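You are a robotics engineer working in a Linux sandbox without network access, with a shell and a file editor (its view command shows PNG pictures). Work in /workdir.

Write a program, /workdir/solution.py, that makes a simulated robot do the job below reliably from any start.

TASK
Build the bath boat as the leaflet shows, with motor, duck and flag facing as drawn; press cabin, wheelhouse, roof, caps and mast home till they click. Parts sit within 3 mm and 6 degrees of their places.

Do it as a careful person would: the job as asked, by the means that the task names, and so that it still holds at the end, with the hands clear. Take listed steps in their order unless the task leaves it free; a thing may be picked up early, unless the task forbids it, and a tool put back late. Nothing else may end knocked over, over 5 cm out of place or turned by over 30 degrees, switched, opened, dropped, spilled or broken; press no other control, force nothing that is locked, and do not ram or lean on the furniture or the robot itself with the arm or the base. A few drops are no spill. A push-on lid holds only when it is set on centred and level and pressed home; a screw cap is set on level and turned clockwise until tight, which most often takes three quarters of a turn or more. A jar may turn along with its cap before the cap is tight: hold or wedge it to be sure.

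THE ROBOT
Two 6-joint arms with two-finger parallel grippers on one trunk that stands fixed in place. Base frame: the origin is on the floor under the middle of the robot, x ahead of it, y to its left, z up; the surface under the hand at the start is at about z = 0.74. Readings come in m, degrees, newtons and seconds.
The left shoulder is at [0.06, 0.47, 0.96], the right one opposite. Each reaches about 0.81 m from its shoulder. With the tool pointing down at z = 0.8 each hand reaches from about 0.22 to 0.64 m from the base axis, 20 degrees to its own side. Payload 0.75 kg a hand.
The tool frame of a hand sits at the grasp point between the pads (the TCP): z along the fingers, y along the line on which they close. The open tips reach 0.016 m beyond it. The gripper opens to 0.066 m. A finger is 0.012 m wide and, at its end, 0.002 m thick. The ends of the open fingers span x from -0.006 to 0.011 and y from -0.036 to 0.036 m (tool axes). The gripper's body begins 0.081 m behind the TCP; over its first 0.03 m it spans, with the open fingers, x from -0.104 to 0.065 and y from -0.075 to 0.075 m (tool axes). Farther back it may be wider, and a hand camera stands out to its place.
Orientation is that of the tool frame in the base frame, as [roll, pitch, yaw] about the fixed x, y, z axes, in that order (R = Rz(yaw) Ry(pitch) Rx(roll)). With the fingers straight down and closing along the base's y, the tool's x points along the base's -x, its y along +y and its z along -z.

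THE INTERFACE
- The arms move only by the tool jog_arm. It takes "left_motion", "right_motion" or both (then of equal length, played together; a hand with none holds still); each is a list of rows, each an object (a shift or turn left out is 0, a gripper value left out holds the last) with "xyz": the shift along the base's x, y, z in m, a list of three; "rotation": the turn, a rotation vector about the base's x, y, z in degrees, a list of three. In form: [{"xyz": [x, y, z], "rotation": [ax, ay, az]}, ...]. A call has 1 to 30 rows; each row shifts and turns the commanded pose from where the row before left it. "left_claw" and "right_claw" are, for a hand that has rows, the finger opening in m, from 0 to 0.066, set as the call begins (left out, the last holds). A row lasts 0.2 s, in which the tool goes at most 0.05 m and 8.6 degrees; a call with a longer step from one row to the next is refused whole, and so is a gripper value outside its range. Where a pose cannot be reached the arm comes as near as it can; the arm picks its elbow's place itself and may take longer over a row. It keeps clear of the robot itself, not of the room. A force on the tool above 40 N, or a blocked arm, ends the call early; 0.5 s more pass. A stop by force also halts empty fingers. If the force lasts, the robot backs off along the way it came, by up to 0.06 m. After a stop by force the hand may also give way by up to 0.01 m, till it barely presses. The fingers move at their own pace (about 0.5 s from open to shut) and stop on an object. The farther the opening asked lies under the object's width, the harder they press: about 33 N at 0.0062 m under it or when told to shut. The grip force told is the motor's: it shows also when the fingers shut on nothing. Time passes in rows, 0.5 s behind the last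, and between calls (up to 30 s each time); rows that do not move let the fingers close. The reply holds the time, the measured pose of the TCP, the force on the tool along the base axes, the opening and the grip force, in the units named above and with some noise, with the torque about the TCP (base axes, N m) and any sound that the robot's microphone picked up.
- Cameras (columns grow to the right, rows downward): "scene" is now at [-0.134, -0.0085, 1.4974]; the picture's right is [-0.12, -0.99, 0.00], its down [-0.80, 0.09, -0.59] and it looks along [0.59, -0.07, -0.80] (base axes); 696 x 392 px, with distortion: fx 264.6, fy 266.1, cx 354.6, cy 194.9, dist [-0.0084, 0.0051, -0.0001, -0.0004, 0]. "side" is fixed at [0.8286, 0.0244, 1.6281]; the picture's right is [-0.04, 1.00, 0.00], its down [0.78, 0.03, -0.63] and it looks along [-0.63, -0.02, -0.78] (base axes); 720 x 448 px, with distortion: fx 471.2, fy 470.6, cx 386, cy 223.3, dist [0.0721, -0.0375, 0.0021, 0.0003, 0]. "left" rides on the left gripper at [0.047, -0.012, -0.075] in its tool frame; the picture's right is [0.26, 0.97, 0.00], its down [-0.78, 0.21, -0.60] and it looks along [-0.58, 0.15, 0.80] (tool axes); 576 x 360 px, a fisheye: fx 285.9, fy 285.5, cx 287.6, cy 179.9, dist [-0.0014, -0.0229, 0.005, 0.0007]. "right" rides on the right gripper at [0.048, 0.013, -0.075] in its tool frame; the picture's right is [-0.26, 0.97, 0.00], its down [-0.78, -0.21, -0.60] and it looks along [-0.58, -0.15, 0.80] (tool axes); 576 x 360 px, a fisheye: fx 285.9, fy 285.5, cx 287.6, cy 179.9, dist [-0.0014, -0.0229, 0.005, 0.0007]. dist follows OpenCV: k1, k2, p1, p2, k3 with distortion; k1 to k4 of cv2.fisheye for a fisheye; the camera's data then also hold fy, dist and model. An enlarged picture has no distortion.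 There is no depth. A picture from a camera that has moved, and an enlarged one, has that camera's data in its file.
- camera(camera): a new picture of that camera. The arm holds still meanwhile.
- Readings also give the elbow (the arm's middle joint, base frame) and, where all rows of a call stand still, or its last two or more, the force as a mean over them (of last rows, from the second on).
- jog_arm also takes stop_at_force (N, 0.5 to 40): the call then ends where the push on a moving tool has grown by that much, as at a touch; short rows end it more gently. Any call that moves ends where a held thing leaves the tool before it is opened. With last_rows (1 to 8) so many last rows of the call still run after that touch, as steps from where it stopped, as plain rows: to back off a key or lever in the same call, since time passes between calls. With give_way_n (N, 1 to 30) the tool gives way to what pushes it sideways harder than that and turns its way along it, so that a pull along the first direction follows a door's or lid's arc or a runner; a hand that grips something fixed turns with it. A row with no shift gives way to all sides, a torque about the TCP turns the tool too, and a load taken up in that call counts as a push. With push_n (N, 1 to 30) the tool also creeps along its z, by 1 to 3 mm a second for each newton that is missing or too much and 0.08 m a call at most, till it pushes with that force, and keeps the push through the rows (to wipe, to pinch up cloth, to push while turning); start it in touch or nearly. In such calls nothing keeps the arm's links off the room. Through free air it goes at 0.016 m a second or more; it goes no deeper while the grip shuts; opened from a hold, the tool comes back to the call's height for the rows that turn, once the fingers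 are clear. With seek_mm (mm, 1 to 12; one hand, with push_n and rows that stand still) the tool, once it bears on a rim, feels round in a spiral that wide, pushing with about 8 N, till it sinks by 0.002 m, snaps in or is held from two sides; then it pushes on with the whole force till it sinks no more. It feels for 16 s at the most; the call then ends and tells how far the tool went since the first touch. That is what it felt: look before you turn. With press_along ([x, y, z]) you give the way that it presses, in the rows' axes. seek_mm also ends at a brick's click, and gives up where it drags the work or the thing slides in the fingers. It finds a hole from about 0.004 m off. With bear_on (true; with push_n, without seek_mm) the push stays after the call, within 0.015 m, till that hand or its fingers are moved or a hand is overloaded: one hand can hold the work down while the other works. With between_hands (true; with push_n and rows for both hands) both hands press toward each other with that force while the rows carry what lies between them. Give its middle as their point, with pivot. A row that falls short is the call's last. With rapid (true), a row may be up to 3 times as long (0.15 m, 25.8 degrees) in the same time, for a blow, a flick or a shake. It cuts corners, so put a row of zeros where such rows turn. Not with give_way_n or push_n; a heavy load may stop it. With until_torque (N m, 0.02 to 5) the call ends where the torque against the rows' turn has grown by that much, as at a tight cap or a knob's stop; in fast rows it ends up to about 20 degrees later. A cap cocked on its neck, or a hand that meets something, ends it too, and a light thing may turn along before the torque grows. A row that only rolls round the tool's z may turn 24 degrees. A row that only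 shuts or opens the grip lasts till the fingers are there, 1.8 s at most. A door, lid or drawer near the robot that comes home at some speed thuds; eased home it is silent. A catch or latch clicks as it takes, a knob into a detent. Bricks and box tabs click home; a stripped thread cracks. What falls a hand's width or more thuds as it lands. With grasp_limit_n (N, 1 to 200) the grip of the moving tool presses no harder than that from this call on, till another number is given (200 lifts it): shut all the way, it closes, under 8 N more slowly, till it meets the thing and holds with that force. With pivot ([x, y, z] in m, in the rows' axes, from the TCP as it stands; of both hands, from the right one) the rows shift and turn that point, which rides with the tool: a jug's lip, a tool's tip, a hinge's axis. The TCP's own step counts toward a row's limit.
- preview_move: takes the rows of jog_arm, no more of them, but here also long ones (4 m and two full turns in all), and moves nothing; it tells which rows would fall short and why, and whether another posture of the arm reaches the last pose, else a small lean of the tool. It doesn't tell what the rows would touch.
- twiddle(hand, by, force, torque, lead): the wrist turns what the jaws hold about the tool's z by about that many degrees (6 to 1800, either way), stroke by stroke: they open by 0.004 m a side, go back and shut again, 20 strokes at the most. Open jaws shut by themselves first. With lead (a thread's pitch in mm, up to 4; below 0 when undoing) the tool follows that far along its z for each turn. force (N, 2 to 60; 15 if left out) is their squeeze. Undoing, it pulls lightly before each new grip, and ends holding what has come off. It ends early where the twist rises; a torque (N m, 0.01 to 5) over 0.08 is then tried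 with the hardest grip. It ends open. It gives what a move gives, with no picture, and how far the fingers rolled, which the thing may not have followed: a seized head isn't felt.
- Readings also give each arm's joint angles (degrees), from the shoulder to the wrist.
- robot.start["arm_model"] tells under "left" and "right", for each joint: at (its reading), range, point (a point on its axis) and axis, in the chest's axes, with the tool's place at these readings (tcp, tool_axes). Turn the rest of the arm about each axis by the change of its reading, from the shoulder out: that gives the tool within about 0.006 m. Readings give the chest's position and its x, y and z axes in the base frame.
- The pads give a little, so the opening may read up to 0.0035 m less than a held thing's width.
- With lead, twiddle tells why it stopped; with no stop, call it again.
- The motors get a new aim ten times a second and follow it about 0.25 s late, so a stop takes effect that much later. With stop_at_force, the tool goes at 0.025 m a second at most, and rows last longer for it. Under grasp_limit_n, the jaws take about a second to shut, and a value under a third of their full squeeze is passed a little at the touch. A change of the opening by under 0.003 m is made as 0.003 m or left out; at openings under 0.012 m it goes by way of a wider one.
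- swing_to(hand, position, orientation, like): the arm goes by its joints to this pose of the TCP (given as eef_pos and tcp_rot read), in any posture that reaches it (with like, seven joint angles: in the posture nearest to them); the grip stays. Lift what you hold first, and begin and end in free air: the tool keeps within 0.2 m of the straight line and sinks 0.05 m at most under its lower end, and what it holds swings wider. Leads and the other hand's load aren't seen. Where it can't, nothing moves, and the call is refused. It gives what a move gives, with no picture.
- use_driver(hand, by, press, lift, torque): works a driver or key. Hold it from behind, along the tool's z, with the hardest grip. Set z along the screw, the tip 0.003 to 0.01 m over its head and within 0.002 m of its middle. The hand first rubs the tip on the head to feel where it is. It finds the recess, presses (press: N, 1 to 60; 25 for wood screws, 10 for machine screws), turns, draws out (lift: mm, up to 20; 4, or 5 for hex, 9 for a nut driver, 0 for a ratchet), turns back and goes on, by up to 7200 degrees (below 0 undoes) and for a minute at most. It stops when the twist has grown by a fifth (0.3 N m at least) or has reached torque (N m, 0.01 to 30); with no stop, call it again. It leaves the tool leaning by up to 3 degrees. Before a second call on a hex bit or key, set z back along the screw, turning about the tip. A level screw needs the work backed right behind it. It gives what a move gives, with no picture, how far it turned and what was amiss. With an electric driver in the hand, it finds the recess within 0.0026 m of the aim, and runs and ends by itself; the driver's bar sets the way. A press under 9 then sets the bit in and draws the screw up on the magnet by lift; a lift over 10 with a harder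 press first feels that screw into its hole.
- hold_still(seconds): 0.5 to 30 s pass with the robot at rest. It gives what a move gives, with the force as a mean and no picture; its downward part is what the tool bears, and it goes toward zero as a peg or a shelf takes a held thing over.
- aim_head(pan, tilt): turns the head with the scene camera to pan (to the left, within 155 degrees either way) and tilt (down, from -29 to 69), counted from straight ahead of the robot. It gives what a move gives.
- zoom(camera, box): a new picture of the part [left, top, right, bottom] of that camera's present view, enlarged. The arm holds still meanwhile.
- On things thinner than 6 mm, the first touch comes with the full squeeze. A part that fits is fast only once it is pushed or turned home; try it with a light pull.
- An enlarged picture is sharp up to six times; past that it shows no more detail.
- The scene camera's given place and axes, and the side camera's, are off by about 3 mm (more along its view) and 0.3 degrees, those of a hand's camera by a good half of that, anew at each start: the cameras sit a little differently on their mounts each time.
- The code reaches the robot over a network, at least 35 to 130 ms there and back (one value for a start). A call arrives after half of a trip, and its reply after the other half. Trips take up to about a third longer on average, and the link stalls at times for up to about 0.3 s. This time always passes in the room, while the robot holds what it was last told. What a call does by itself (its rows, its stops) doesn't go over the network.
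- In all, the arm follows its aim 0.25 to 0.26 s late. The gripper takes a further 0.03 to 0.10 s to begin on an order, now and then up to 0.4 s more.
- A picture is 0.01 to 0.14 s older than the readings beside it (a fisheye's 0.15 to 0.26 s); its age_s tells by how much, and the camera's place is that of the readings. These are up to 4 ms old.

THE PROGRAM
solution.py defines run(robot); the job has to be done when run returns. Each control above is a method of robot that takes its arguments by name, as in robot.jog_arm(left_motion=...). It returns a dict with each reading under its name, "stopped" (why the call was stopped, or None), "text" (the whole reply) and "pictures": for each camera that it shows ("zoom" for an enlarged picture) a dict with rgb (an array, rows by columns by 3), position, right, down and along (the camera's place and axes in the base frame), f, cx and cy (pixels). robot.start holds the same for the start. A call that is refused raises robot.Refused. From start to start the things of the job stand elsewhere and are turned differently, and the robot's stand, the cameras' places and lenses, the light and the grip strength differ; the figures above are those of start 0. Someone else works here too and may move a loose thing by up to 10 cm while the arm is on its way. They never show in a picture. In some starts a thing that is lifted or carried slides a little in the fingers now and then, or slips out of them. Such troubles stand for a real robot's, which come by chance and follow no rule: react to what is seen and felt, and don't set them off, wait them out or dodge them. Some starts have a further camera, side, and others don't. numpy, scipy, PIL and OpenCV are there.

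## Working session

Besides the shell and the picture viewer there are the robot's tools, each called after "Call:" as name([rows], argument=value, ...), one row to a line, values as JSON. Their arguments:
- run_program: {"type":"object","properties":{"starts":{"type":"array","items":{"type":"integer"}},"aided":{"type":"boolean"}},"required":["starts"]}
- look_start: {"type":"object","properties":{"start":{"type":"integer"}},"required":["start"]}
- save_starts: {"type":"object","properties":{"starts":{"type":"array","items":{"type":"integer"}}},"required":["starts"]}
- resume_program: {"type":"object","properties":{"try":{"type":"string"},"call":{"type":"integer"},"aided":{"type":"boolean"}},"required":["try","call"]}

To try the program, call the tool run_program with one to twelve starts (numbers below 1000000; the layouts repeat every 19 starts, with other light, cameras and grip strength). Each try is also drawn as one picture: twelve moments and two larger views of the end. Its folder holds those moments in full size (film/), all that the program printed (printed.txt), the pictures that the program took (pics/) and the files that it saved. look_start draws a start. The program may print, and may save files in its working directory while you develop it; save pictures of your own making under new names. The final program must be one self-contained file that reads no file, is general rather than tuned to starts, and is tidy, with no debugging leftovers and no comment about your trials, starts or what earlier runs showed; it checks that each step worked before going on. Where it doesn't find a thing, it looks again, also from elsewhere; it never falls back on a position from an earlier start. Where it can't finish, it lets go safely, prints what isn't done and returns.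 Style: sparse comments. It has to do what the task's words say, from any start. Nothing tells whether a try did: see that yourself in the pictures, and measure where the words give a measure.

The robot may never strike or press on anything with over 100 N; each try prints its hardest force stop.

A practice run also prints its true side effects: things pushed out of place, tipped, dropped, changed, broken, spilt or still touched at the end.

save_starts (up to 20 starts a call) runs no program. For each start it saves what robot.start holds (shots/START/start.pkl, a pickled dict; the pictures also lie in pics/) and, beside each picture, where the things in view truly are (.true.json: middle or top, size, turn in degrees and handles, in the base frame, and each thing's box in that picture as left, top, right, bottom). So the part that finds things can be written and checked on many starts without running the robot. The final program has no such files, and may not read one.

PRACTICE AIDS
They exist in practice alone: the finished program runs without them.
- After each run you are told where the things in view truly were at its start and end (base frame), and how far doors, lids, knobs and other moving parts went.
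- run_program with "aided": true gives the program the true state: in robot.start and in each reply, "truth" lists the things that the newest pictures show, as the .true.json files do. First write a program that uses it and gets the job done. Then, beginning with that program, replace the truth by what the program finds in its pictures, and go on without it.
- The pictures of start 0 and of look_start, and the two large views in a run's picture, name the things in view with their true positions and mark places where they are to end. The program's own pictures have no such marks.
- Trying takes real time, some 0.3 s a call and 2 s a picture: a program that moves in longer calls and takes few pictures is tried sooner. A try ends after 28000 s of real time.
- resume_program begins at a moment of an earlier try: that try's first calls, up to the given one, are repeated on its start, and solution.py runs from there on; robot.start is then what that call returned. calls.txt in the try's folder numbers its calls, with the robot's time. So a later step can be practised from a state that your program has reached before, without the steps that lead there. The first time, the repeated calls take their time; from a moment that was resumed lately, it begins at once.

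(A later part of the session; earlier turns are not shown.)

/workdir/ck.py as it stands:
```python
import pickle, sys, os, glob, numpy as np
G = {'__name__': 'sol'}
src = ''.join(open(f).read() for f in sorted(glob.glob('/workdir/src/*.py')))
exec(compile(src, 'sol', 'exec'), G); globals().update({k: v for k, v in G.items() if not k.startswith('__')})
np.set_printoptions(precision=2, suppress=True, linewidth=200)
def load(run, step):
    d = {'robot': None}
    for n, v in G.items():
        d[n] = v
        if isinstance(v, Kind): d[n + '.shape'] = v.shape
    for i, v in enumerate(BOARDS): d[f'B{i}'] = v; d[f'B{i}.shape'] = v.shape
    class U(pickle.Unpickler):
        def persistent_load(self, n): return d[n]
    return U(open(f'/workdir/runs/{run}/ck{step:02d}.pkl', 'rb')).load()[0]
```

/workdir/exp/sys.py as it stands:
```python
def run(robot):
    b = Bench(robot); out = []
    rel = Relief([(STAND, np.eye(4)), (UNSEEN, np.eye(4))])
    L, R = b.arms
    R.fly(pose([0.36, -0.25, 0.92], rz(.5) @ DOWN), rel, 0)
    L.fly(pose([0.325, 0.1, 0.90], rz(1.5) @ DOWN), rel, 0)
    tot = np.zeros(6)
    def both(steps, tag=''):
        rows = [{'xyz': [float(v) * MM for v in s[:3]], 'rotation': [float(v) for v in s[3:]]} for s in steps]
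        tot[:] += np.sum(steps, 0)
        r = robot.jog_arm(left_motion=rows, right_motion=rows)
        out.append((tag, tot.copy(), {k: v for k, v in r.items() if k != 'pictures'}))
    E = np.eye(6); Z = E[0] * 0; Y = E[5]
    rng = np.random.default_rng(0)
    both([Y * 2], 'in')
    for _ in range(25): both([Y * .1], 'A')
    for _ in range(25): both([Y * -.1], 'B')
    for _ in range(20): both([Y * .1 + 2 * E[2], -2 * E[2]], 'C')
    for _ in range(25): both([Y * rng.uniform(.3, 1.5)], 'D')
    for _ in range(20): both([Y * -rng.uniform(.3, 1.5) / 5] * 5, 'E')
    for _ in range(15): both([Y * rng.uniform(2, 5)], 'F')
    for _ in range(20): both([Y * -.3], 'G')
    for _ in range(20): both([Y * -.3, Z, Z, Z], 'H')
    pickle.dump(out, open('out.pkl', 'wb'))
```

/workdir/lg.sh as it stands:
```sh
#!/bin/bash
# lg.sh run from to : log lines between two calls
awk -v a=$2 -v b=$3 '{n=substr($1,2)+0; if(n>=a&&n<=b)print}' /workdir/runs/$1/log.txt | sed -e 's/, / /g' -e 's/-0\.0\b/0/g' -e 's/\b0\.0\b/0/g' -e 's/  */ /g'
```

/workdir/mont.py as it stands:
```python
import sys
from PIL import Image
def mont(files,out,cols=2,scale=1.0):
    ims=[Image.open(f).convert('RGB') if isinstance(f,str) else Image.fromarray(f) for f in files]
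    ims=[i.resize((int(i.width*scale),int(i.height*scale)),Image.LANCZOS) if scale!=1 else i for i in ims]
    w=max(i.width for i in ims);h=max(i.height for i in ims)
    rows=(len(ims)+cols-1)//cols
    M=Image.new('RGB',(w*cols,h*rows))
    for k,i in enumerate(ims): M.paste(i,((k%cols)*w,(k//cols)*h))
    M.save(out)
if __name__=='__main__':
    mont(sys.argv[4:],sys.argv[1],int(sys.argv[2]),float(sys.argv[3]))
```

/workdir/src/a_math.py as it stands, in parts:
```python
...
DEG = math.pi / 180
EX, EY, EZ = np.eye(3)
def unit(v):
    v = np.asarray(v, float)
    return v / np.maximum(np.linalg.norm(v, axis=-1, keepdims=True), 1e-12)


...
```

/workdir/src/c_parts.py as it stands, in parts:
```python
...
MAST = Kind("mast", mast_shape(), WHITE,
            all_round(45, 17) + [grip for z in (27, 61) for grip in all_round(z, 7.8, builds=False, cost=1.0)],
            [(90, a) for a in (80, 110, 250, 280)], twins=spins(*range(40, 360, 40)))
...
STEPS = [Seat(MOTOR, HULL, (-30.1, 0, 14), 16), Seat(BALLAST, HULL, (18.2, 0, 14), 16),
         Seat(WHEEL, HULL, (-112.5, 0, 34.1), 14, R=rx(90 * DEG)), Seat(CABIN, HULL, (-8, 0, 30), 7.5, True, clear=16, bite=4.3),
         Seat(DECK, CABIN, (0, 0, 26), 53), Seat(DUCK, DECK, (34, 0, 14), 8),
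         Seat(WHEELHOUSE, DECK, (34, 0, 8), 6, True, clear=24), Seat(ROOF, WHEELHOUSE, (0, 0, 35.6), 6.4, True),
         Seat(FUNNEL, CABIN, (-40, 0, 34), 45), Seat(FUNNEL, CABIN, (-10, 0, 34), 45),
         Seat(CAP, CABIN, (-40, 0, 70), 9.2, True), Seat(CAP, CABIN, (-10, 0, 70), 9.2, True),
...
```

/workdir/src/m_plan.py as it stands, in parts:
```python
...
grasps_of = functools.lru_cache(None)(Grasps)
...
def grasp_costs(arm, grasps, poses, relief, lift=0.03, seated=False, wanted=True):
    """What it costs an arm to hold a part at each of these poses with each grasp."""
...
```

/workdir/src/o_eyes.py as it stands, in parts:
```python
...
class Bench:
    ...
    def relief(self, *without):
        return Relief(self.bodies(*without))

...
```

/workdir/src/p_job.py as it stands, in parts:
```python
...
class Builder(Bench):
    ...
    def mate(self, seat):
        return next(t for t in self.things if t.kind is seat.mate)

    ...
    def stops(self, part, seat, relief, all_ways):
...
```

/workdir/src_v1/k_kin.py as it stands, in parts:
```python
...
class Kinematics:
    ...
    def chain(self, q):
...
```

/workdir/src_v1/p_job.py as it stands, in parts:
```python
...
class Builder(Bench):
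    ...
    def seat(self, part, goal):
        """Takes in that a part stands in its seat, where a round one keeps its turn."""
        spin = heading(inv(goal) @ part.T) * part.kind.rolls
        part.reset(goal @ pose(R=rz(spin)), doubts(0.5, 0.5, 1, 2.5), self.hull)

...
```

```bash
cd /workdir && export OMP_NUM_THREADS=1 OPENBLAS_NUM_THREADS=1 && cat src/k_kin.py | head -60 && cat > fr.py <<'E'
from ck import *
b=load('019_start19',0);kin={a.name:a.kin for a in b.arms}
def data(pattern='runs/019_*/sends.pkl'):
    D={}
    for f in sorted(glob.glob(pattern)):
        S=pickle.load(open(f,'rb'))
        for arm in kin:
            rows=[]
            for s in S:
                if s['arm']!=arm or s['want'] is None or s['want'][1] or len(s['orders'])<3: continue
                o=s['orders'];q=s['q'];k=kin[arm]
                T,ax,pt=k.chain(q)
                out=unit((pt[2]-k.shoulder)*[1,1,0]) if False else np.cross(ax[1],EZ)
                h=lambda p,j:np.cross(ax[j],p-pt[j])[2]
                feats=[[h(pt[2],j) if j<2 else 0,h(pt[4],j) if j<4 else 0,h(T[:3,3],j)] for j in range(6)]
                rows.append(dict(r=o[-1]-q,dirn=np.sign(o[-1]-o[-2]),mono=np.sign(o[-1]-o[-2])==np.sign(o[-2]-o[-3]),moved=q-s['pre'][1],last=o[-1]-o[-2],f=np.array(feats),q=q,fine=s['want'][2]<.02,held=s['held'],call=s['call']))
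            D[f[9:16],arm]=rows
    return D
if __name__=='__main__':
  D=data()
  for j in (1,2,4):
    print('joint',j)
    for key,rows in D.items():
        R=[r for r in rows if r['moved'][j]*r['dirn'][j]>0.15*DEG and r['mono'][j]]
        s=np.array([r['dirn'][j] for r in R]);y=np.array([r['r'][j] for r in R])/DEG;F=np.array([r['f'][j] for r in R])
        m=F[:,2]-F[:,2].mean() if j==4 else F[:,1]-F[:,1].mean()
        A=np.c_[np.ones(len(y)),F[:,1] if j<4 else m,F[:,2],F[:,0],s,s*m]
        w=np.ones(len(y))
        for _ in range(8):
            c=np.linalg.lstsq(A*w[:,None],y*w,rcond=1e-6)[0];e=y-A@c;w=1/np.sqrt(1+(e/0.1)**2)
        print(key,len(y),c,'res',np.percentile(np.abs(e),[50,90]))
E
python fr.py
```

```text
# ---------------------------------------------------------------- the arms' geometry

class Kinematics:
    """Closed-form model of one arm: waist, shoulder, elbow and a three-axis wrist."""

    def __init__(self, model, chest):
        used = [0, 1, 3, 4, 5, 6]
        points = np.array(model["point"])[used]
        self.shoulder = points[1] + np.round(chest, 3)
        side = float(np.sign(model["axis"][0][2]))
        self.signs = np.array([side, 1, 1, side, 1, side])
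        limits = np.radians(np.array(model["range"])[used]) * self.signs[:, None]
        self.low, self.high = limits.min(1), limits.max(1)
        upper = points[2] - points[1]
        self.upper = norm(upper)
        out = rz(side * model["at"][0] * DEG) @ EX
        self.crook = math.atan2(upper @ out, upper[2]) - model["at"][1] * DEG
        self.fore = norm(points[4] - points[2])
        self.hand = norm(np.array(model["tcp"]) - points[4])

    def chain(self, q):
        R0 = rz(q[0])
        R2 = R0 @ ry(q[1] + q[2])
        R3 = R2 @ rz(q[3])
        R = R3 @ ry(q[4]) @ rz(q[5])
        elbow = self.shoulder + self.upper * (R0 @ ry(q[1] + self.crook))[:, 2]
        wrist = elbow + self.fore * R2[:, 2]
        axes = np.array([EZ, R0[:, 1], R0[:, 1], R2[:, 2], R3[:, 1], R[:, 2]])
        points = np.array([self.shoulder, self.shoulder, elbow, wrist, wrist, wrist])
        return pose(wrist + self.hand * R[:, 2], R), axes, points

    def forward(self, q):
        return self.chain(q)[0]

    def jacobian(self, q):
        T, axes, points = self.chain(q)
        return np.vstack([np.cross(axes, T[:3, 3] - points).T, axes.T])

    def solve(self, T):
        """Joint angles for any number of tool poses; out of reach, the elbow is straight."""
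        x, y, z = np.moveaxis(T[..., :3, 3] - self.hand * T[..., :3, 2] - self.shoulder, -1, 0)
        c = np.clip((x * x + y * y + z * z - self.upper ** 2 - self.fore ** 2) / (2 * self.upper * self.fore), -1, 1)
        waist, bend = np.arctan2(y, x), np.arccos(c)
        lean = np.arctan2(np.hypot(x, y), z) - np.arctan2(self.fore * np.sin(bend), self.upper + self.fore * c)
        cw, sw, cp, sp = np.cos(waist), np.sin(waist), np.cos(lean + bend), np.sin(lean + bend)
        forearm = np.stack([cw * cp, sw * cp, -sp, -sw, cw, 0 * c, cw * sp, sw * sp, cp], -1)
        W = forearm.reshape(*c.shape, 3, 3) @ T[..., :3, :3]
        return np.stack([waist, lean - self.crook, bend + self.crook, np.arctan2(W[..., 1, 2], W[..., 0, 2]),
                         np.arccos(W[..., 2, 2].clip(-1, 1)), np.arctan2(W[..., 2, 1], -W[..., 2, 0])], -1)

    def nearest(self, T, near):
        return near + wrap(self.solve(T) - near)
joint 1
('start19', 'left') 244 [ 3.08  6.59  3.37 -5.35  1.14 -1.39] res [0.33 1.  ]
('start19', 'right') 167 [ 2.69  4.95  2.76 -3.4   1.33  0.27] res [0.41 1.01]
('start20', 'left') 265 [ 2.01 10.68 -2.47 -5.    1.37 -3.25] res [0.7  1.59]
('start20', 'right') 407 [ 1.73 -0.85  7.32 -4.44  1.14 -2.22] res [0.25 0.78]
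('start21', 'left') 284 [ 2.18  1.23  4.7  -2.18  1.17 -1.7 ] res [0.49 1.44]
('start21', 'right') 124 [ 2.82 15.33 -7.47 -1.83  0.98  2.51] res [0.3  1.27]
('start22', 'left') 342 [ 2.54  5.18  1.76 -3.26  1.21 -1.  ] res [0.31 1.04]
('start22', 'right') 330 [ 2.71 -2.36  9.67 -2.01  1.24 -0.16] res [0.22 0.96]
('start23', 'left') 272 [ 2.25  9.71 -2.55 -4.77  1.24 -1.5 ] res [0.34 1.09]
('start23', 'right') 408 [ 3.33 12.91 -2.3  -6.36  1.14 -0.89] res [0.18 0.66]
('start24', 'left') 386 [ 0.67  6.21 -2.47 -0.79  1.45 -3.24] res [0.48 1.19]
('start24', 'right') 281 [ 3.58  6.78  5.56 -9.25  1.13 -1.34] res [0.23 0.76]
('start25', 'left') 183 [ 1.96  0.03  7.37 -3.33  1.37 -1.63] res [0.39 0.88]
('start25', 'right') 151 [  7.13 -13.36  36.73 -17.19   1.27  -0.14] res [0.17 0.71]
('start26', 'left') 267 [ 2.84  8.44 -0.14 -4.65  1.14 -2.08] res [0.28 0.89]
('start26', 'right') 295 [  4.21  23.7  -11.16  -5.28   1.24  -1.24] res [0.28 1.05]
('start27', 'left') 416 [ 1.54 -2.79  6.19  1.09  1.22 -0.99] res [0.41 1.17]
('start27', 'right') 98 [   2.88  246.77 -239.47   -4.25    1.3     0.26] res [0.25 0.96]
('start28', 'left') 270 [ 1.94  0.82  6.26 -2.45  1.3  -2.08] res [0.57 1.59]
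('start28', 'right') 265 [ 1.1   9.35 -6.28 -2.39  1.14 -0.84] res [0.32 0.86]
('start29', 'left') 611 [ 2.78 12.71 -2.05 -6.83  1.27 -1.87] res [0.25 0.65]
('start29', 'right') 187 [  6.42  12.71   9.77 -16.05   1.16  -1.63] res [0.42 1.44]
('start30', 'left') 238 [ 1.91 10.21 -3.2  -6.11  1.25 -1.91] res [0.44 1.21]
('start30', 'right') 24 [  5.98  45.83 -25.9  -12.95   1.26   0.81] res [0.08 0.64]
joint 2
('start19', 'left') 180 [ -3.65 -12.58  -3.66   0.     0.62   4.17] res [0.85 1.75]
('start19', 'right') 122 [-0.64 -3.87  1.8   0.    0.54 -8.55] res [0.73 1.98]
('start20', 'left') 230 [-0.82 -2.47 -1.97  0.    0.51 -2.79] res [0.97 2.37]
('start20', 'right') 334 [-1.24 -3.73 -0.25  0.    0.35  1.67] res [0.4  1.57]
('start21', 'left') 305 [ 2.45 21.56 -9.93 -0.    0.31  2.71] res [0.87 3.45]
('start21', 'right') 89 [ -2.22 -14.66   8.82  -0.    -0.31  10.4 ] res [0.8  2.25]
('start22', 'left') 264 [-2.42 -4.26 -3.77  0.    0.55 -0.2 ] res [0.72 1.76]
('start22', 'right') 256 [ -5.23 -27.86   8.47   0.     0.65  -5.82] res [0.47 2.26]
('start23', 'left') 221 [-0.71 -2.43  1.66 -0.    0.37  9.13] res [0.61 2.48]
('start23', 'right') 286 [-2.1  -9.03  2.08  0.    0.33  1.49] res [0.39 1.43]
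('start24', 'left') 322 [-0.12 -2.76  2.33 -0.    0.71 -3.4 ] res [0.91 2.08]
('start24', 'right') 182 [ -2.7  -10.79   1.32   0.     0.39   3.4 ] res [0.45 1.36]
('start25', 'left') 115 [-2.55 -7.21 -4.48  0.    0.45 -2.57] res [0.8  1.42]
('start25', 'right') 132 [-10.32  -3.63 -35.01   0.     0.37   4.57] res [0.31 1.24]
('start26', 'left') 219 [-2.42 -8.25  2.01 -0.    0.67  0.  ] res [0.68 1.67]
('start26', 'right') 226 [ -2.99 -28.34  16.69  -0.     0.58  -3.41] res [0.55 1.62]
('start27', 'left') 328 [ -1.02   9.62 -12.27   0.     0.61  -0.68] res [0.79 2.05]
('start27', 'right') 112 [  -1.47 -317.29  312.54    0.      0.92    8.18] res [0.58 1.62]
('start28', 'left') 224 [ -4.49 -22.95   3.39   0.     0.54  16.84] res [1.31 2.93]
('start28', 'right') 198 [0.67 0.64 4.14 0.   0.29 2.78] res [1.23 2.34]
('start29', 'left') 495 [-0.92 -3.92 -0.49  0.    0.5   2.66] res [0.37 1.3 ]
('start29', 'right') 142 [ -7.64 -19.31 -14.03   0.     0.25   8.58] res [0.89 2.39]
('start30', 'left') 153 [  0.94 -10.21  14.29   0.     0.58  -4.61] res [1.09 2.21]
('start30', 'right') 22 [ -5.64 -64.13  42.85   0.     0.82 -16.41] res [0.25 0.92]
joint 4
('start19', 'left') 294 [-1.12  4.1   4.08  0.    0.14 -0.85] res [0.95 2.05]
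('start19', 'right') 194 [-1.02  1.88  1.86  0.    0.21 -1.71] res [0.74 2.27]
('start20', 'left') 326 [-1.1   1.49  1.47 -0.    0.45  0.24] res [1.1  2.12]
('start20', 'right') 510 [-1.06  2.42  2.41  0.    0.12 -3.59] res [0.44 1.68]
('start21', 'left') 414 [-0.48  2.06  2.05 -0.    0.1   1.19] res [1.17 2.99]
('start21', 'right') 136 [ -0.06 -13.39 -13.39   0.    -0.24 -56.89] res [0.77 2.38]
('start22', 'left') 381 [-0.54 -1.76 -1.77  0.    0.14  8.97] res [0.72 2.16]
('start22', 'right') 361 [-1.03  5.28  5.28  0.    0.2   6.38] res [0.61 2.  ]
('start23', 'left') 324 [-0.84 -3.82 -3.82  0.    0.17 -0.96] res [0.67 2.36]
('start23', 'right') 480 [-0.73  0.15  0.15 -0.    0.21  3.22] res [0.36 1.72]
('start24', 'left') 482 [-0.07 -1.2  -1.21  0.    0.23  0.08] res [0.76 2.06]
('start24', 'right') 331 [-0.94  1.85  1.85 -0.    0.01 -5.92] res [0.6  1.57]
('start25', 'left') 215 [-0.81  5.22  5.21  0.    0.08 -1.55] res [0.88 2.26]
('start25', 'right') 210 [-1.23 45.88 45.88  0.    0.22 12.13] res [0.59 1.98]
('start26', 'left') 324 [ 0.19  2.82  2.82  0.   -0.05  0.16] res [1.01 2.24]
('start26', 'right') 337 [-1.44 -2.75 -2.75 -0.    0.33 -1.7 ] res [0.97 2.09]
('start27', 'left') 498 [-0.69  7.4   7.4  -0.    0.12 -0.25] res [1.28 2.16]
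('start27', 'right') 103 [  -1.28  -69.55  -69.55    0.      0.13 -232.71] res [0.7  1.76]
('start28', 'left') 329 [-1.66  1.92  1.9  -0.    0.21  2.71] res [1.6  2.65]
('start28', 'right') 299 [-0.1  -4.33 -4.33  0.    0.23 -0.77] res [0.98 2.07]
('start29', 'left') 754 [-0.84  0.28  0.28 -0.    0.22  0.41] res [0.53 1.56]
('start29', 'right') 214 [-1.98  9.08  9.01  0.    0.33 -0.02] res [1.06 2.56]
('start30', 'left') 273 [-0.63 -6.08 -6.08  0.    0.12 12.37] res [1.21 2.56]
('start30', 'right') 28 [ -1.25 -23.18 -23.18  -0.     0.18 -17.2 ] res [0.36 1.37]
```

```bash
cd /workdir && export OMP_NUM_THREADS=1 OPENBLAS_NUM_THREADS=1 && cat > fr2.py <<'E'
from ck import *
b=load('019_start19',0);kin={a.name:a.kin for a in b.arms}
rows=[]
for f in sorted(glob.glob('runs/019_*/sends.pkl')):
    S=pickle.load(open(f,'rb'))
    for arm in kin:
        prev=None
        for s in S:
            if s['arm']!=arm: continue
            if s['want'] is None or s['want'][1]:
                if len(s['orders']) or s['opts'].get(arm+'_claw',1)<0.06: prev=None
                continue
            o=s['orders'];q=s['q']
            cur=dict(u=o[-1]-q,d=np.sign(np.round(o[-1]-o[-2],9)) if len(o)>1 else np.zeros(6),moved=q-s['pre'][1],q=q,fine=s['want'][2]<.02,want=s['want'][0]-s['pre'][1],run=f[9:16]+arm[0],n=len(o),call=s['call'],arm=arm)
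            if prev is not None and cur['fine']: rows.append((prev,cur))
            prev=cur
pickle.dump(rows,open('/tmp/fr2.pkl','wb'))
print(len(rows))
for j in range(6):
    for name,sel in (('same+',(1,1)),('same-',(-1,-1)),('rev+',(-1,1)),('rev-',(1,-1))):
      for pf in (False,True):
        R=[(p,c) for p,c in rows if p['d'][j]==sel[0] and c['d'][j]==sel[1] and p['moved'][j]*sel[0]>.05*DEG and c['moved'][j]*sel[1]>.05*DEG and p['fine']==pf]
        if len(R)<10: continue
        du=np.array([(c['u']-p['u'])[j] for p,c in R])/DEG
        print(j,name,'after fine' if pf else 'after fly ',len(R),np.percentile(du,[10,25,50,75,90]))
E
python fr2.py
```

```text
5420
0 same+ after fly  56 [-0.12 -0.08 -0.01  0.04  0.09]
0 same+ after fine 110 [-0.19 -0.12 -0.04 -0.    0.03]
0 same- after fly  96 [-0.12 -0.05  0.03  0.08  0.11]
0 same- after fine 214 [-0.05 -0.01  0.03  0.1   0.17]
0 rev+ after fly  20 [0.11 0.19 0.28 0.35 0.38]
0 rev+ after fine 30 [0.06 0.19 0.25 0.31 0.37]
0 rev- after fly  62 [-0.39 -0.33 -0.27 -0.17 -0.03]
0 rev- after fine 37 [-0.33 -0.29 -0.23 -0.14 -0.09]
1 same+ after fly  559 [-0.23 -0.12 -0.    0.13  0.26]
1 same+ after fine 1609 [-0.2  -0.1   0.    0.11  0.21]
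1 same- after fly  10 [-0.07 -0.03  0.03  0.27  0.39]
1 same- after fine 388 [-0.23 -0.13 -0.02  0.08  0.21]
1 rev- after fine 33 [-2.67 -2.41 -2.16 -1.89 -1.72]
2 same+ after fly  200 [-0.5  -0.29 -0.09  0.14  0.37]
2 same+ after fine 625 [-0.51 -0.3  -0.08  0.11  0.28]
2 same- after fly  55 [-0.28 -0.1   0.1   0.31  0.67]
2 same- after fine 266 [-0.17  0.03  0.34  0.64  1.07]
2 rev+ after fly  12 [-0.4  -0.03  0.48  0.96  1.47]
2 rev+ after fine 46 [-0.21  0.03  0.49  0.86  1.13]
2 rev- after fly  23 [-0.94 -0.78 -0.68 -0.42 -0.21]
2 rev- after fine 28 [-1.15 -0.93 -0.53 -0.2   0.29]
3 same+ after fly  119 [-0.23 -0.15 -0.01  0.15  0.21]
3 same+ after fine 391 [-0.34 -0.18 -0.07  0.04  0.17]
3 same- after fly  134 [-0.3  -0.11 -0.01  0.13  0.25]
3 same- after fine 400 [-0.13 -0.03  0.08  0.22  0.35]
3 rev+ after fly  55 [0.09 0.13 0.21 0.33 0.43]
3 rev+ after fine 389 [-0.07  0.06  0.16  0.25  0.36]
3 rev- after fly  55 [-0.44 -0.36 -0.22 -0.06  0.05]
3 rev- after fine 408 [-0.39 -0.26 -0.16 -0.06  0.07]
4 same+ after fly  39 [-0.41 -0.18  0.02  0.2   0.37]
4 same+ after fine 832 [-0.73 -0.49 -0.22 -0.01  0.16]
4 same- after fly  540 [-0.33 -0.13  0.08  0.29  0.48]
4 same- after fine 1844 [-0.3  -0.14  0.04  0.24  0.41]
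4 rev+ after fly  21 [-0.22  0.11  0.19  0.39  0.52]
4 rev+ after fine 287 [-0.03  0.12  0.31  0.44  0.6 ]
4 rev- after fly  15 [-0.78 -0.71 -0.31  0.03  0.13]
4 rev- after fine 240 [-0.77 -0.6  -0.42 -0.2   0.03]
5 same+ after fly  127 [-0.35 -0.21 -0.07  0.14  0.34]
5 same+ after fine 417 [-0.41 -0.24 -0.08  0.03  0.2 ]
5 same- after fly  129 [-0.25 -0.11  0.04  0.2   0.41]
5 same- after fine 494 [-0.16 -0.04  0.09  0.24  0.38]
5 rev+ after fly  66 [0.05 0.12 0.29 0.41 0.61]
5 rev+ after fine 360 [-0.12  0.02  0.15  0.28  0.39]
5 rev- after fly  107 [-0.68 -0.5  -0.32 -0.17 -0.02]
5 rev- after fine 357 [-0.39 -0.28 -0.17 -0.03  0.12]
```

```bash
cd /workdir && export OMP_NUM_THREADS=1 OPENBLAS_NUM_THREADS=1 && cat > t.py <<'E'
from ck import *
b=load('019_start23',13);part=[t for t in b.things if t.kind is MAST][0];seat=STEPS[13]
R=b.relief(part);Gs=grasps_of(MAST)
first=[grasp_costs(a,Gs,[part.T],R)[0] for a in b.arms]
ok=np.flatnonzero(np.isfinite(first[1]));print(len(ok),Gs.width[ok],Gs.depth[ok],first[1][ok]);print(np.round(Gs.T[ok][:,:3,3]*1000))
goal=b.mate(seat).T@seat.local;print(goal)
last=[grasp_costs(a,Gs,[goal],R,lift=.036,seated=True)[0] for a in b.arms]
print([np.isfinite(l).sum() for l in last])
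st=b.stops(part,seat,R,True);bt=grasp_costs(b.arms[1],Gs,st,R);print(len(st),np.isfinite(bt).any(1).sum(),np.isfinite(bt[:,ok]).any(1).sum())
for t in b.things: print(t.name,t.middle*1000,t.known,t.built,t.parent and t.parent.name)
E
python t.py
```

```text
16 [0.02 0.02 0.01 0.01 0.01 0.01 0.01 0.01 0.01 0.01 0.01 0.01 0.01 0.01 0.01 0.01] [0.01 0.01 0.01 0.01 0.01 0.01 0.01 0.01 0.01 0.01 0.01 0.01 0.01 0.01 0.01 0.01] [3.34 1.83 1.36 1.38 1.82 2.07 1.38 1.82 3.58 1.94 1.83 1.97 2.14 1.81 1.96 3.64]
[[ 6. 11. 43.]
 [ 6. 10. 51.]
 [ 3. 13. 25.]
 [ 3. 12. 23.]
 [ 3. 11. 21.]
 [ 3. 10. 19.]
 [ 3. 12. 31.]
 [ 3. 13. 29.]
 [ 3. 13. 26.]
 [ 0. 13. 28.]
 [ 0. 13. 25.]
 [ 0. 12. 23.]
 [ 0. 12. 21.]
 [ 0. 12. 33.]
 [ 0. 12. 31.]
 [ 0. 13. 29.]]
[[ 0.02  1.   -0.    0.28]
 [-1.    0.02 -0.   -0.06]
 [-0.    0.    1.    0.77]
 [ 0.    0.    0.    1.  ]]
[np.int64(3), np.int64(21)]
215 116 72
hull [278.16  26.04 763.11] True False None
deck [278.5   33.12 807.76] True True cabin
paddle wheel [276.67 139.02 774.4 ] True True hull
cabin [278.13  34.86 810.45] True True hull
roof [279.62  -0.57 848.17] True True wheelhouse
motor [277.81  57.12 770.12] True True hull
cap [277.6   44.85 847.43] True True cabin
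cap [277.11  74.83 847.42] True True cabin
life ring [278.84 -64.47 777.39] True False hull
duck [292.38 -51.17 823.67] False False None
mast [ 438.65 -262.03  748.29] True False None
wheelhouse [279.39  -0.22 826.06] True True deck
funnel [276.63  74.91 822.76] True True cabin
funnel [277.56  44.51 822.71] True True cabin
ballast [277.58   8.66 769.22] True True hull
```

```bash
cd /workdir && ./lg.sh 019_start24 400 416 | grep -v "TEXT None" | cut -c1-170; ls runs/019_start24/look0[67]*.jpg | head -0
```

```text
[400] fit hull ok e0.77 p1.8 n277 m0 [0 0 -0.1] [0 0 0]
[400] fit cabin ok e0.79 p2.0 n300 m0 [0 0.1 0.3] [0 0 0]
[400] = cabin at [0.3402 0.0158 0.8102] yaw -90.2 tilt 0.1 sd [0.2 0.3 0.4] [0.2 0.2 0.2] true [0.342 0.013 0.81] -90.0 0
[400] = hull at [0.34 0.0071 0.7629] yaw -90.2 tilt 0.1 sd [0.3 0.3 0.3] [0.1 0.1 0.2] true [0.342 0.006 0.763] -90.0 0
[400] PUT done snapped True
[400] SITS cabin True [-0.1 0 0.6] [0.1 -0.1 0]
[400] STEP 4 deck call 400
[400] PLAN deck left final True cost 1.2 lean 0->0 w58 goal [0.34 0.016 0.797] t 0
[400] SITS deck False [-344.6 -12.2 -47.9] [0 0.2 2.6]
[400] PICK deck
[401] l go p[0.3389 0.0158 0.8828] off [-2.7 1.9 -4.0] [0.5 0.3 0] F [-2 2 -6] w65.9 q [-58 45 54 0 86 33]
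[402] l go p[0.3369 0.3559 0.898] off [4.2 0.6 11.1] [-0.5 -0.3 -0.4] F [10 -5 -1] w65.9 q [-22 -1 124 0 58 66]
[403] l go p[0.3308 0.3564 0.8076] off [-1.9 1.1 2.0] [-0.4 -0.4 -0.4] F [3 0 4] w65.9 q [-22 11 131 0 39 66]
[403] LOOK 62 l ['deck']
[404] fit hull ok e0.52 p1.2 n300 m3 [0 -1.0 -1.0] [0 -0.1 0.2]
[404] fit wheelhouse ok e0.47 p0.8 n300 m0 [-0.1 0.3 0.4] [0.1 0 -0.1]
[404] fit deck ok e0.55 p2.3 n300 m1 [0.5 0.3 0.1] [0.1 0 0]
[404] = deck at [0.3294 0.3605 0.7591] yaw -87.7 tilt 0.1 sd [0.2 0.3 0.4] [0.2 0.2 0.2] true [0.329 0.358 0.759] -87.0 0
[405] l go p[0.3302 0.3556 0.7965] off [-2.3 0 -1.1] [-0.2 0.4 -0.3] F [0 1 4] w65.9 q -+++--
[405] miss [2.4 -0.1 1.1] [0.3 -0.1 0.3] 
[406] l grip 66.0 -> 65.9 F [-1 1 4] 0
[407] l go p[0.3317 0.3557 0.787] off [0.1 -0.3 -0.7] [-0.1 0.1 0.1] F [-1 1 4] w65.9 q -+++--
[407] miss [0 0.2 0.7] [0.2 0 -0.2] 
[407] LOOK 63 l ['deck']
[408] fit hull ok e0.46 p1.0 n300 m2 [0.4 -1.2 -0.2] [0 -0.2 0.1]
[408] fit wheelhouse ok e0.49 p0.7 n300 m2 [0.2 -0.2 0.5] [-0.1 0 -0.1]
[408] fit deck ok e0.54 p2.3 n300 m2 [0.3 0 0.4] [0 0 0.1]
[408] = deck at [0.3295 0.3605 0.7591] yaw -87.6 tilt 0.2 sd [0.2 0.2 0.3] [0.1 0.2 0.2] true [0.329 0.358 0.759] -87.0 0
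[409] l go p[0.3303 0.3564 0.7794] off [-0.6 0.2 -0.2] [0.3 0.3 0.2] F [-2 2 4] w65.9 q -+++-0
[409] miss [0.7 -0.2 0.2] [-0.3 -0.3 -0.2] 
[410] l go p[0.3329 0.3552 0.773] off [2.8 -1.2 2.3] [-0.3 -0.5 -0.2] F [3 -2 9] w65.9 q -+++--
[410] miss [-2.9 1.3 -2.4] [0.1 0.6 0.1] 
[411] l go p[0.333 0.3552 0.7726] off [3.4 -1.5 6.8] [-0.5 -0.8 -0.6] F [4 -1 29] w65.9 q -+++--
[411] miss [-3.6 1.6 -6.9] [0.4 0.9 0.7] 
[412] TEXT stopped in row 5 (left hand): the force on the tool passed its limit at 40 N (the readings are from after the stop); the commanded pose is now the measured one
[412] TROUBLE stopped in row 5 (left hand): the force on the tool passed its limit at 40 N (the readings are from after the stop); the commanded pose is now the measured 
[413] l go p[0.3329 0.3549 0.7731] off [0 0 0.2] [0 0 0.1] F [4 -3 8] w65.9 q [-23 17 132 0 32 66]
[414] l go p[0.3314 0.3557 0.7772] off [-1.5 0.8 -1.8] [0.2 0.3 0] F [2 -1 -7] w65.9 q 0-0-++
[414] miss [1.5 -0.8 1.8] [-0.2 -0.2 0] 
[415] l go p[0.3323 0.3557 0.7925] off [-0.6 0.8 -0.6] [0.2 0.4 0.2] F [2 0 -7] w65.9 q --0-++
[415] miss [0.6 -0.8 0.5] [0 0.1 -0.1] 
[415] PLAN deck left final True cost 1.2 lean 0->0 w58 goal [0.34 0.016 0.796] t 700.2
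[415] SITS deck False [-344.9 -11.8 -47.6] [0 0.3 2.5]
[415] PICK deck
[416] l go p[0.3334 0.3546 0.8212] off [1.1 -1.1 0.5] [-0.2 -0.4 0.1] F [-1 1 -7] w65.9 q [-23 9 131 0 41 65]
```

```bash
cd /workdir && for r in 19:192 20:317 26:174 21:180 23:79 25:118 28:167; do s=${r%:*}; c=${r#*:}; echo "== $s"; ./lg.sh 019_start$s $((c-14)) $c | grep -E "in hand|grip 0| = (paddle|ballast|hull|motor)|TROUBLE|shake|ENGAG|find_again" | grep -v "= hull.*true.*0.763" | cut -c1-150; done
```

```text
== 19
[180] = paddle wheel at [0.4488 0.4546 0.7719] yaw 7.2 tilt 27.7 sd [0.3 0.4 0.5] [0.4 0.4 0.5] true [0.444 0.457 0.772] 146.0 118
[185] l grip 0 -> 4.4 F [-1 0 5] 32.9
[192] = paddle wheel at [0.455 -0.1149 0.7984] yaw 89.4 tilt 86.8 sd [0.3 0.6 0.3] [0.6 1.0 0.8] true [0.455 -0.111 0.799] -177.0 140
[192] in hand [-3.4 0.2 -1.1] [0 3.1 0.4] offset [5.0 -4.9 31.4] tilt 3.2
[192] TROUBLE the paddle wheel has slid in the fingers
== 20
[304] = paddle wheel at [0.5324 0.288 0.7752] yaw 55.5 tilt 89.9 sd [0.2 0.2 0.4] [0.2 0.1 0.2] true [0.53 0.287 0.775] 56.0 0
[311] l grip 0 -> 42.9 F [4 -2 12] 27.4
[317] find_again paddle wheel True
[317] = paddle wheel at [0.3348 0.0879 0.8213] yaw -89.2 tilt 90.3 sd [0.3 0.4 0.6] [0.4 0.5 0.4] true [0.333 0.086 0.821] -89.0 10
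[317] in hand [-6.8 -0.2 -9.4] [0.1 10.2 -0.9] offset [2.5 -12.0 47.4] tilt 9.9
[317] TROUBLE the paddle wheel has slid in the fingers
== 26
[160] = paddle wheel at [0.2447 0.0957 0.8029] yaw 120.2 tilt 90.4 sd [0.3 0.3 0.5] [0.4 0.4 0.3] true [0.242 0.099 0.801] -59.0 0
[160] in hand [1.2 0.2 3.7] [0.6 1.1 -0.1] offset [0.8 -1.0 28.5] tilt 0.3
[163] = paddle wheel at [0.243 0.0959 0.7938] yaw 119.9 tilt 89.8 sd [0.3 0.3 0.5] [0.4 0.4 0.3] true [0.24 0.099 0.792] -59.0 1
[163] in hand [1.2 0.3 3.9] [0.4 1.2 -0.2] offset [-0.8 -0.8 19.4] tilt 0.4
[163] ENGAGE entry 14.0
[168] ENGAGED aside [0. 0. 0.]
[170] shake 0.002 [0 0 11.0] h 7.0 ([1.1 -2.5 7.0] [0.2 0.1 0.3]) 
[172] shake 0.002 [-3.0 4.0 8.0] h 6.0 ([0.6 -2.4 6.0] [0 0.3 -0.1]) 
[174] = paddle wheel at [0.2424 0.0975 0.7803] yaw 120.6 tilt 90.6 sd [0.3 0.3 0.5] [0.4 0.4 0.4] true [0.239 0.101 0.78] -59.0 10
[174] in hand [4.1 0.4 3.7] [0.8 10.1 -0.3] offset [-0.7 0.1 5.8] tilt 8.9
[174] TROUBLE the paddle wheel has slid in the fingers
== 21
[167] find_again ballast False
[167] in hand [-0.1 0.1 -1.1] [0 0.7 0] offset [0.7 0.5 20.3] tilt 1.3
[167] ENGAGE entry 16.0
[172] ENGAGED aside [0. 0. 0.]
[175] shake 0.002 [-8.0 13.0 8.0] h 8.3 ([2.5 -1.8 8.3] [0.7 0.3 -0.4]) 
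[177] shake 0.002 [-7.0 9.0 6.0] h 6.6 ([0.6 -1.5 6.6] [0.5 0.3 0.1]) 
[180] find_again ballast True
[180] = ballast at [0.3178 -0.0278 0.7812] yaw 147.0 tilt 24.2 sd [0.5 0.6 0.8] [1.7 1.6 0.2] true [0.32 -0.027 0.78] 91.0 24
[180] in hand [-5.9 0.8 -10.7] [-1.2 -23.6 0] offset [2.9 1.6 13.6] tilt 24.2
[180] TROUBLE the ballast has slid in the fingers
== 23
[70] r grip 0 -> 19.2 F [-2 -3 4] 33.2
[76] find_again hull False
[76] in hand [0.7 0 -0.6] [0 0.4 0] offset [3.6 7.7 36.6] tilt 1.1
[79] find_again hull True
[79] = hull at [0.304 -0.0272 0.779] yaw -89.8 tilt 14.9 sd [0.3 0.2 0.3] [0.2 0.3 0.2] true [0.294 -0.022 0.777] -89.0 1
[79] in hand [-8.0 -0.6 -2.3] [-1.4 -14.8 0.4] offset [9.9 3.8 16.9] tilt 14.9
[79] TROUBLE the hull has slid in the fingers
== 25
[107] = motor at [0.5196 0.1852 0.756] yaw 134.4 tilt 89.9 sd [0.3 0.2 0.5] [0.3 0.2 0.3] true [0.519 0.183 0.756] -176.0 90
[112] l grip 0 -> 22.9 F [-10 7 2] 32.8
[118] = motor at [0.394 0.1178 0.7915] yaw 94.1 tilt 90.9 sd [0.3 0.3 0.5] [0.4 0.4 0.4] true [0.393 0.115 0.791] 100.0 91
[118] in hand [5.4 -0.1 -3.8] [-1.4 0.3 0] offset [4.1 -2.7 35.5] tilt 2.0
[118] TROUBLE the motor has slid in the fingers
== 28
[156] = motor at [0.2416 0.0493 0.7521] yaw -120.3 tilt 90.0 sd [0.2 0.2 0.4] [0.3 0.3 0.3] true [0.247 0.047 0.752] 60.0 90
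[161] r grip 0 -> 30.9 F [-9 -14 4] 33.0
[167] = motor at [0.3057 -0.2979 0.7987] yaw -117.6 tilt 1.0 sd [0.6 0.4 0.3] [0.5 0.7 0.8] true [0.313 -0.299 0.798] -119.0 0
[167] in hand [0.9 0.3 -2.8] [153.8 1.5 89.0] offset [5.8 1.9 34.6] tilt 1.0
[167] TROUBLE the motor has slid in the fingers
```

```bash
cd /workdir && f() { ./lg.sh $1 $2 $3 | grep -v "TEXT None" | grep -E "miss|shake|in hand|ENGAG|DRAG|press|= ballast|= hull|fit ballast" | cut -c1-140; }; f 019_start21 165 180; echo; f 019_start22 142 154
```

```text
[165] miss [0 -1.2 1.9] [-1.0 -0.7 0.3] h 23.1
[166] miss [-0.1 -1.5 0.5] [-1.0 -0.7 0.1] h 20.5
[167] fit ballast BAD e0.12 p-1.0 n300 m6 [-0.8 -0.6 2.6] [-3.1 0 0]
[167] fit ballast BAD e0.29 p-0.4 n300 m4 [0 0 7.6] [4.1 -7.6 -0.2]
[167] = hull at [0.3312 -0.0175 0.7629] yaw -151.2 tilt 0.1 sd [0.2 0.2 0.3] [0.1 0.1 0.1] true [0.334 -0.016 0.763] -151.0 0
[167] in hand [-0.1 0.1 -1.1] [0 0.7 0] offset [0.7 0.5 20.3] tilt 1.3
[167] ENGAGE entry 16.0
[168] miss [0.3 0.7 -1.8] [-0.6 -0.8 -0.2] h 20.3
[169] miss [-2.0 1.9 -1.0] [-0.2 -0.2 -0.1] h 18.5
[170] miss [0.2 1.5 2.1] [-0.2 -0.8 -0.2] h 15.4
[171] miss [-0.2 -1.0 2.7] [-0.9 -0.7 -0.1] h 14.8
[172] miss [-1.8 0.8 -0.9] [-0.3 -0.1 -0.1] h 12.4
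[172] ENGAGED aside [0. 0. 0.]
[173] miss [-3.0 2.7 -7.4] [0.9 0.5 0] h 10.4
[174] miss [-3.2 2.9 -7.5] [1.0 0.6 0] h 10.5
[175] shake 0.002 [-8.0 13.0 8.0] h 8.3 ([2.5 -1.8 8.3] [0.7 0.3 -0.4]) 
[176] miss [-2.2 2.1 -4.8] [0.7 0.5 -0.1] h 7.8
[177] shake 0.002 [-7.0 9.0 6.0] h 6.6 ([0.6 -1.5 6.6] [0.5 0.3 0.1]) 
[178] miss [0.8 0.5 -1.3] [0.6 0.2 -0.1] h 4.3
[179] miss [-1.6 1.8 -4.4] [0.5 0.1 -0.2] h 4.4
[179] DRAG [1.6 -1.8 4.4]
[180] fit ballast BAD e0.33 p-0.2 n300 m19 [-0.3 -0.4 3.9] [1.6 -11.9 0.2]
[180] fit ballast ok e0.53 p0.1 n300 m0 [0 0 0.3] [0.4 -0.4 0]
[180] = ballast at [0.3178 -0.0278 0.7812] yaw 147.0 tilt 24.2 sd [0.5 0.6 0.8] [1.7 1.6 0.2] true [0.32 -0.027 0.78] 91.0 24
[180] = hull at [0.3347 -0.018 0.7629] yaw -150.8 tilt 0.1 sd [0.3 0.3 0.3] [0.1 0.1 0.2] true [0.338 -0.016 0.763] -151.0 0
[180] in hand [-5.9 0.8 -10.7] [-1.2 -23.6 0] offset [2.9 1.6 13.6] tilt 24.2

[142] miss [-0.1 0.5 -0.2] [-2.6 -0.8 0] h 18.7
[143] miss [1.8 -2.6 6.5] [-1.1 0 0.1] h 11.0
[144] miss [1.4 -1.5 3.6] [-0.8 0.1 0.1] h 13.9
[145] miss [-0.4 0.2 -0.7] [-0.1 0.5 0.3] h 18.2
[146] miss [-0.7 1.5 -4.2] [0.5 0.9 0.3] h 15.7
[147] miss [1.4 -0.4 0.4] [0.7 0.5 0.4] h 10.6
[147] ENGAGED aside [0. 0. 0.]
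[148] miss [0.3 0.4 -2.4] [1.9 0.5 0] h 5.4
[149] miss [0.6 0.2 -2.6] [2.4 0.8 -0.1] h 2.6
[150] miss [0.3 0.5 -2.6] [2.6 0.9 0] h 2.6
[150] DRAG [-0.3 -0.5 2.6]
[151] fit ballast ok e0.46 p-1.0 n300 m1 [0.5 -0.3 -0.2] [-0.7 -1.4 0.1]
[151] = ballast at [0.285 -0.0194 0.7718] yaw -75.3 tilt 4.1 sd [0.5 0.3 0.6] [1.0 0.9 0.2] true [0.286 -0.018 0.77] -166.0 6
[151] = hull at [0.2866 -0.003 0.7629] yaw -90.1 tilt 0.2 sd [0.3 0.2 0.3] [0.1 0.1 0.2] true [0.287 0 0.763] -90.0 0
[151] in hand [2.4 0.4 -0.4] [-0.6 1.3 0.2] offset [-0.8 0.3 2.8] tilt 4.0
[152] miss [-1.2 1.2 0.4] [0.6 0.2 0] h 8.3
[153] miss [-0.5 -0.4 -1.8] [0.4 0.1 0] h 21.7
[154] miss [0.7 -1.1 1.2] [0.5 -0.2 0] h 29.8
```

```bash
cd /workdir && grep -h "LOOK" runs/019_start21/log.txt | awk '{n=substr($1,2)+0; if(n>=165&&n<=180)print}'; grep -h "LOOK" runs/019_start23/log.txt | awk '{n=substr($1,2)+0; if(n>=70&&n<=82)print}'; ./lg.sh 019_start23 75 84 | grep -E "fit|in hand" | cut -c1-120
```

```text
[166]   LOOK 26 l ['ballast', 'hull']
[179]   LOOK 27 l ['ballast', 'hull']
[75]   LOOK 12 r ['hull']
[78]   LOOK 13 r ['hull']
[76] fit hull BAD e0.29 p1.7 n300 m4 [0 -1.0 0.3] [0.5 0 -0.4]
[76] fit hull BAD e0.36 p1.8 n300 m1 [0.8 -0.8 1.4] [1.0 -5.1 -0.2]
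[76] in hand [0.7 0 -0.6] [0 0.4 0] offset [3.6 7.7 36.6] tilt 1.1
[79] fit hull BAD e0.29 p1.7 n300 m3 [-0.1 -1.2 0.4] [0.6 0 -0.3]
[79] fit hull ok e0.48 p1.8 n300 m0 [0 0 0] [0 0 0]
[79] in hand [-8.0 -0.6 -2.3] [-1.4 -14.8 0.4] offset [9.9 3.8 16.9] tilt 14.9
```

```bash
cd /workdir && python - <<'E'
from mont import mont
mont(['runs/019_start21/look025.jpg','runs/019_start21/look026.jpg','runs/019_start21/look027.jpg','runs/019_start23/look012.jpg','runs/019_start23/look013.jpg','runs/019_start22/look024.jpg'],'/tmp/m.png',3,0.55)
E
./lg.sh 019_start21 158 167 | grep -E "ballast|in hand|grip" | cut -c1-150;./lg.sh 019_start23 66 97 | grep -E "hull|in hand|grip|RELE|TROUB" | cut -c1-150
```

```text
[160] LOOK 24 l ['ballast' 'hull']
[161] fit ballast BAD e0.10 p-0.9 n300 m4 [-0.5 0.2 1.4] [-2.1 0.3 0]
[161] fit ballast BAD e0.14 p0.1 n300 m11 [9.0 6.1 4.4] [10.7 -7.3 0.2]
[161] find_again ballast False
[161] in hand [-0.1 0.1 -1.1] [0 0.7 0] offset [1.2 -4.1 47.2] tilt 0.4
[163] LOOK 25 l ['ballast' 'hull']
[164] fit ballast BAD e0.10 p-0.9 n300 m6 [-0.7 -0.2 2.6] [-2.0 -0.3 0]
[164] fit ballast BAD e0.15 p-0.4 n300 m2 [1.8 1.7 4.2] [1.2 -3.0 0]
[164] find_again ballast False
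[164] in hand [-0.1 0.1 -1.1] [0 0.7 0] offset [3.4 -4.9 31.1] tilt 0.5
[166] LOOK 26 l ['ballast' 'hull']
[167] fit ballast BAD e0.12 p-1.0 n300 m6 [-0.8 -0.6 2.6] [-3.1 0 0]
[167] fit ballast BAD e0.29 p-0.4 n300 m4 [0 0 7.6] [4.1 -7.6 -0.2]
[167] find_again ballast False
[167] in hand [-0.1 0.1 -1.1] [0 0.7 0] offset [0.7 0.5 20.3] tilt 1.3
[70] r grip 0 -> 19.2 F [-2 -3 4] 33.2
[72] SETDOWN hull
[75] LOOK 12 r ['hull']
[76] fit hull BAD e0.29 p1.7 n300 m4 [0 -1.0 0.3] [0.5 0 -0.4]
[76] fit hull BAD e0.36 p1.8 n300 m1 [0.8 -0.8 1.4] [1.0 -5.1 -0.2]
[76] find_again hull False
[76] in hand [0.7 0 -0.6] [0 0.4 0] offset [3.6 7.7 36.6] tilt 1.1
[78] LOOK 13 r ['hull']
[79] fit hull BAD e0.29 p1.7 n300 m3 [-0.1 -1.2 0.4] [0.6 0 -0.3]
[79] fit hull ok e0.48 p1.8 n300 m0 [0 0 0] [0 0 0]
[79] find_again hull True
[79] = hull at [0.304 -0.0272 0.779] yaw -89.8 tilt 14.9 sd [0.3 0.2 0.3] [0.2 0.3 0.2] true [0.294 -0.022 0.777] -89.0 1
[79] in hand [-8.0 -0.6 -2.3] [-1.4 -14.8 0.4] offset [9.9 3.8 16.9] tilt 14.9
[79] TROUBLE the hull has slid in the fingers
[80] r grip 0 -> 19.2 F [-1 -2 2] 33.4
[82] SETDOWN hull
[85] LOOK 14 r ['hull']
[86] fit hull BAD e0.22 p1.9 n300 m0 [0 -0.2 -0.1] [0.1 -0.1 0]
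[86] fit hull BAD e0.21 p1.9 n300 m0 [0 -0.1 -0.2] [0.1 -0.1 0]
[86] find_again hull False
[86] in hand [-8.0 -0.6 -2.3] [-1.4 -14.8 0.4] offset [4.0 7.8 32.5] tilt 0.8
[88] LOOK 15 r ['hull']
[89] fit hull BAD e0.26 p1.9 n300 m0 [0 -0.2 0] [0.3 -0.3 0]
[89] fit hull BAD e0.25 p1.9 n300 m0 [0 -0.2 0] [0.3 -0.2 0]
[89] find_again hull False
[89] in hand [-8.0 -0.6 -2.3] [-1.4 -14.8 0.4] offset [1.1 2.5 14.3] tilt 1.0
[92] RELEASE at 2.7
[93] r grip 31.4 -> 31.1 F [1 3 0] 0.1
[96] r grip 66.0 -> 66.1 F [4 8 -5] 0.1
[96] LOOK 16 r ['hull']
[97] fit hull ok e0.56 p2.1 n300 m0 [-0.1 0 -0.1] [0 -0.1 0]
[97] = hull at [0.2933 -0.0302 0.7629] yaw -88.5 tilt 0.1 sd [0.3 0.3 0.4] [0.1 0.2 0.2] true [0.286 -0.025 0.763] -88.0 0
```

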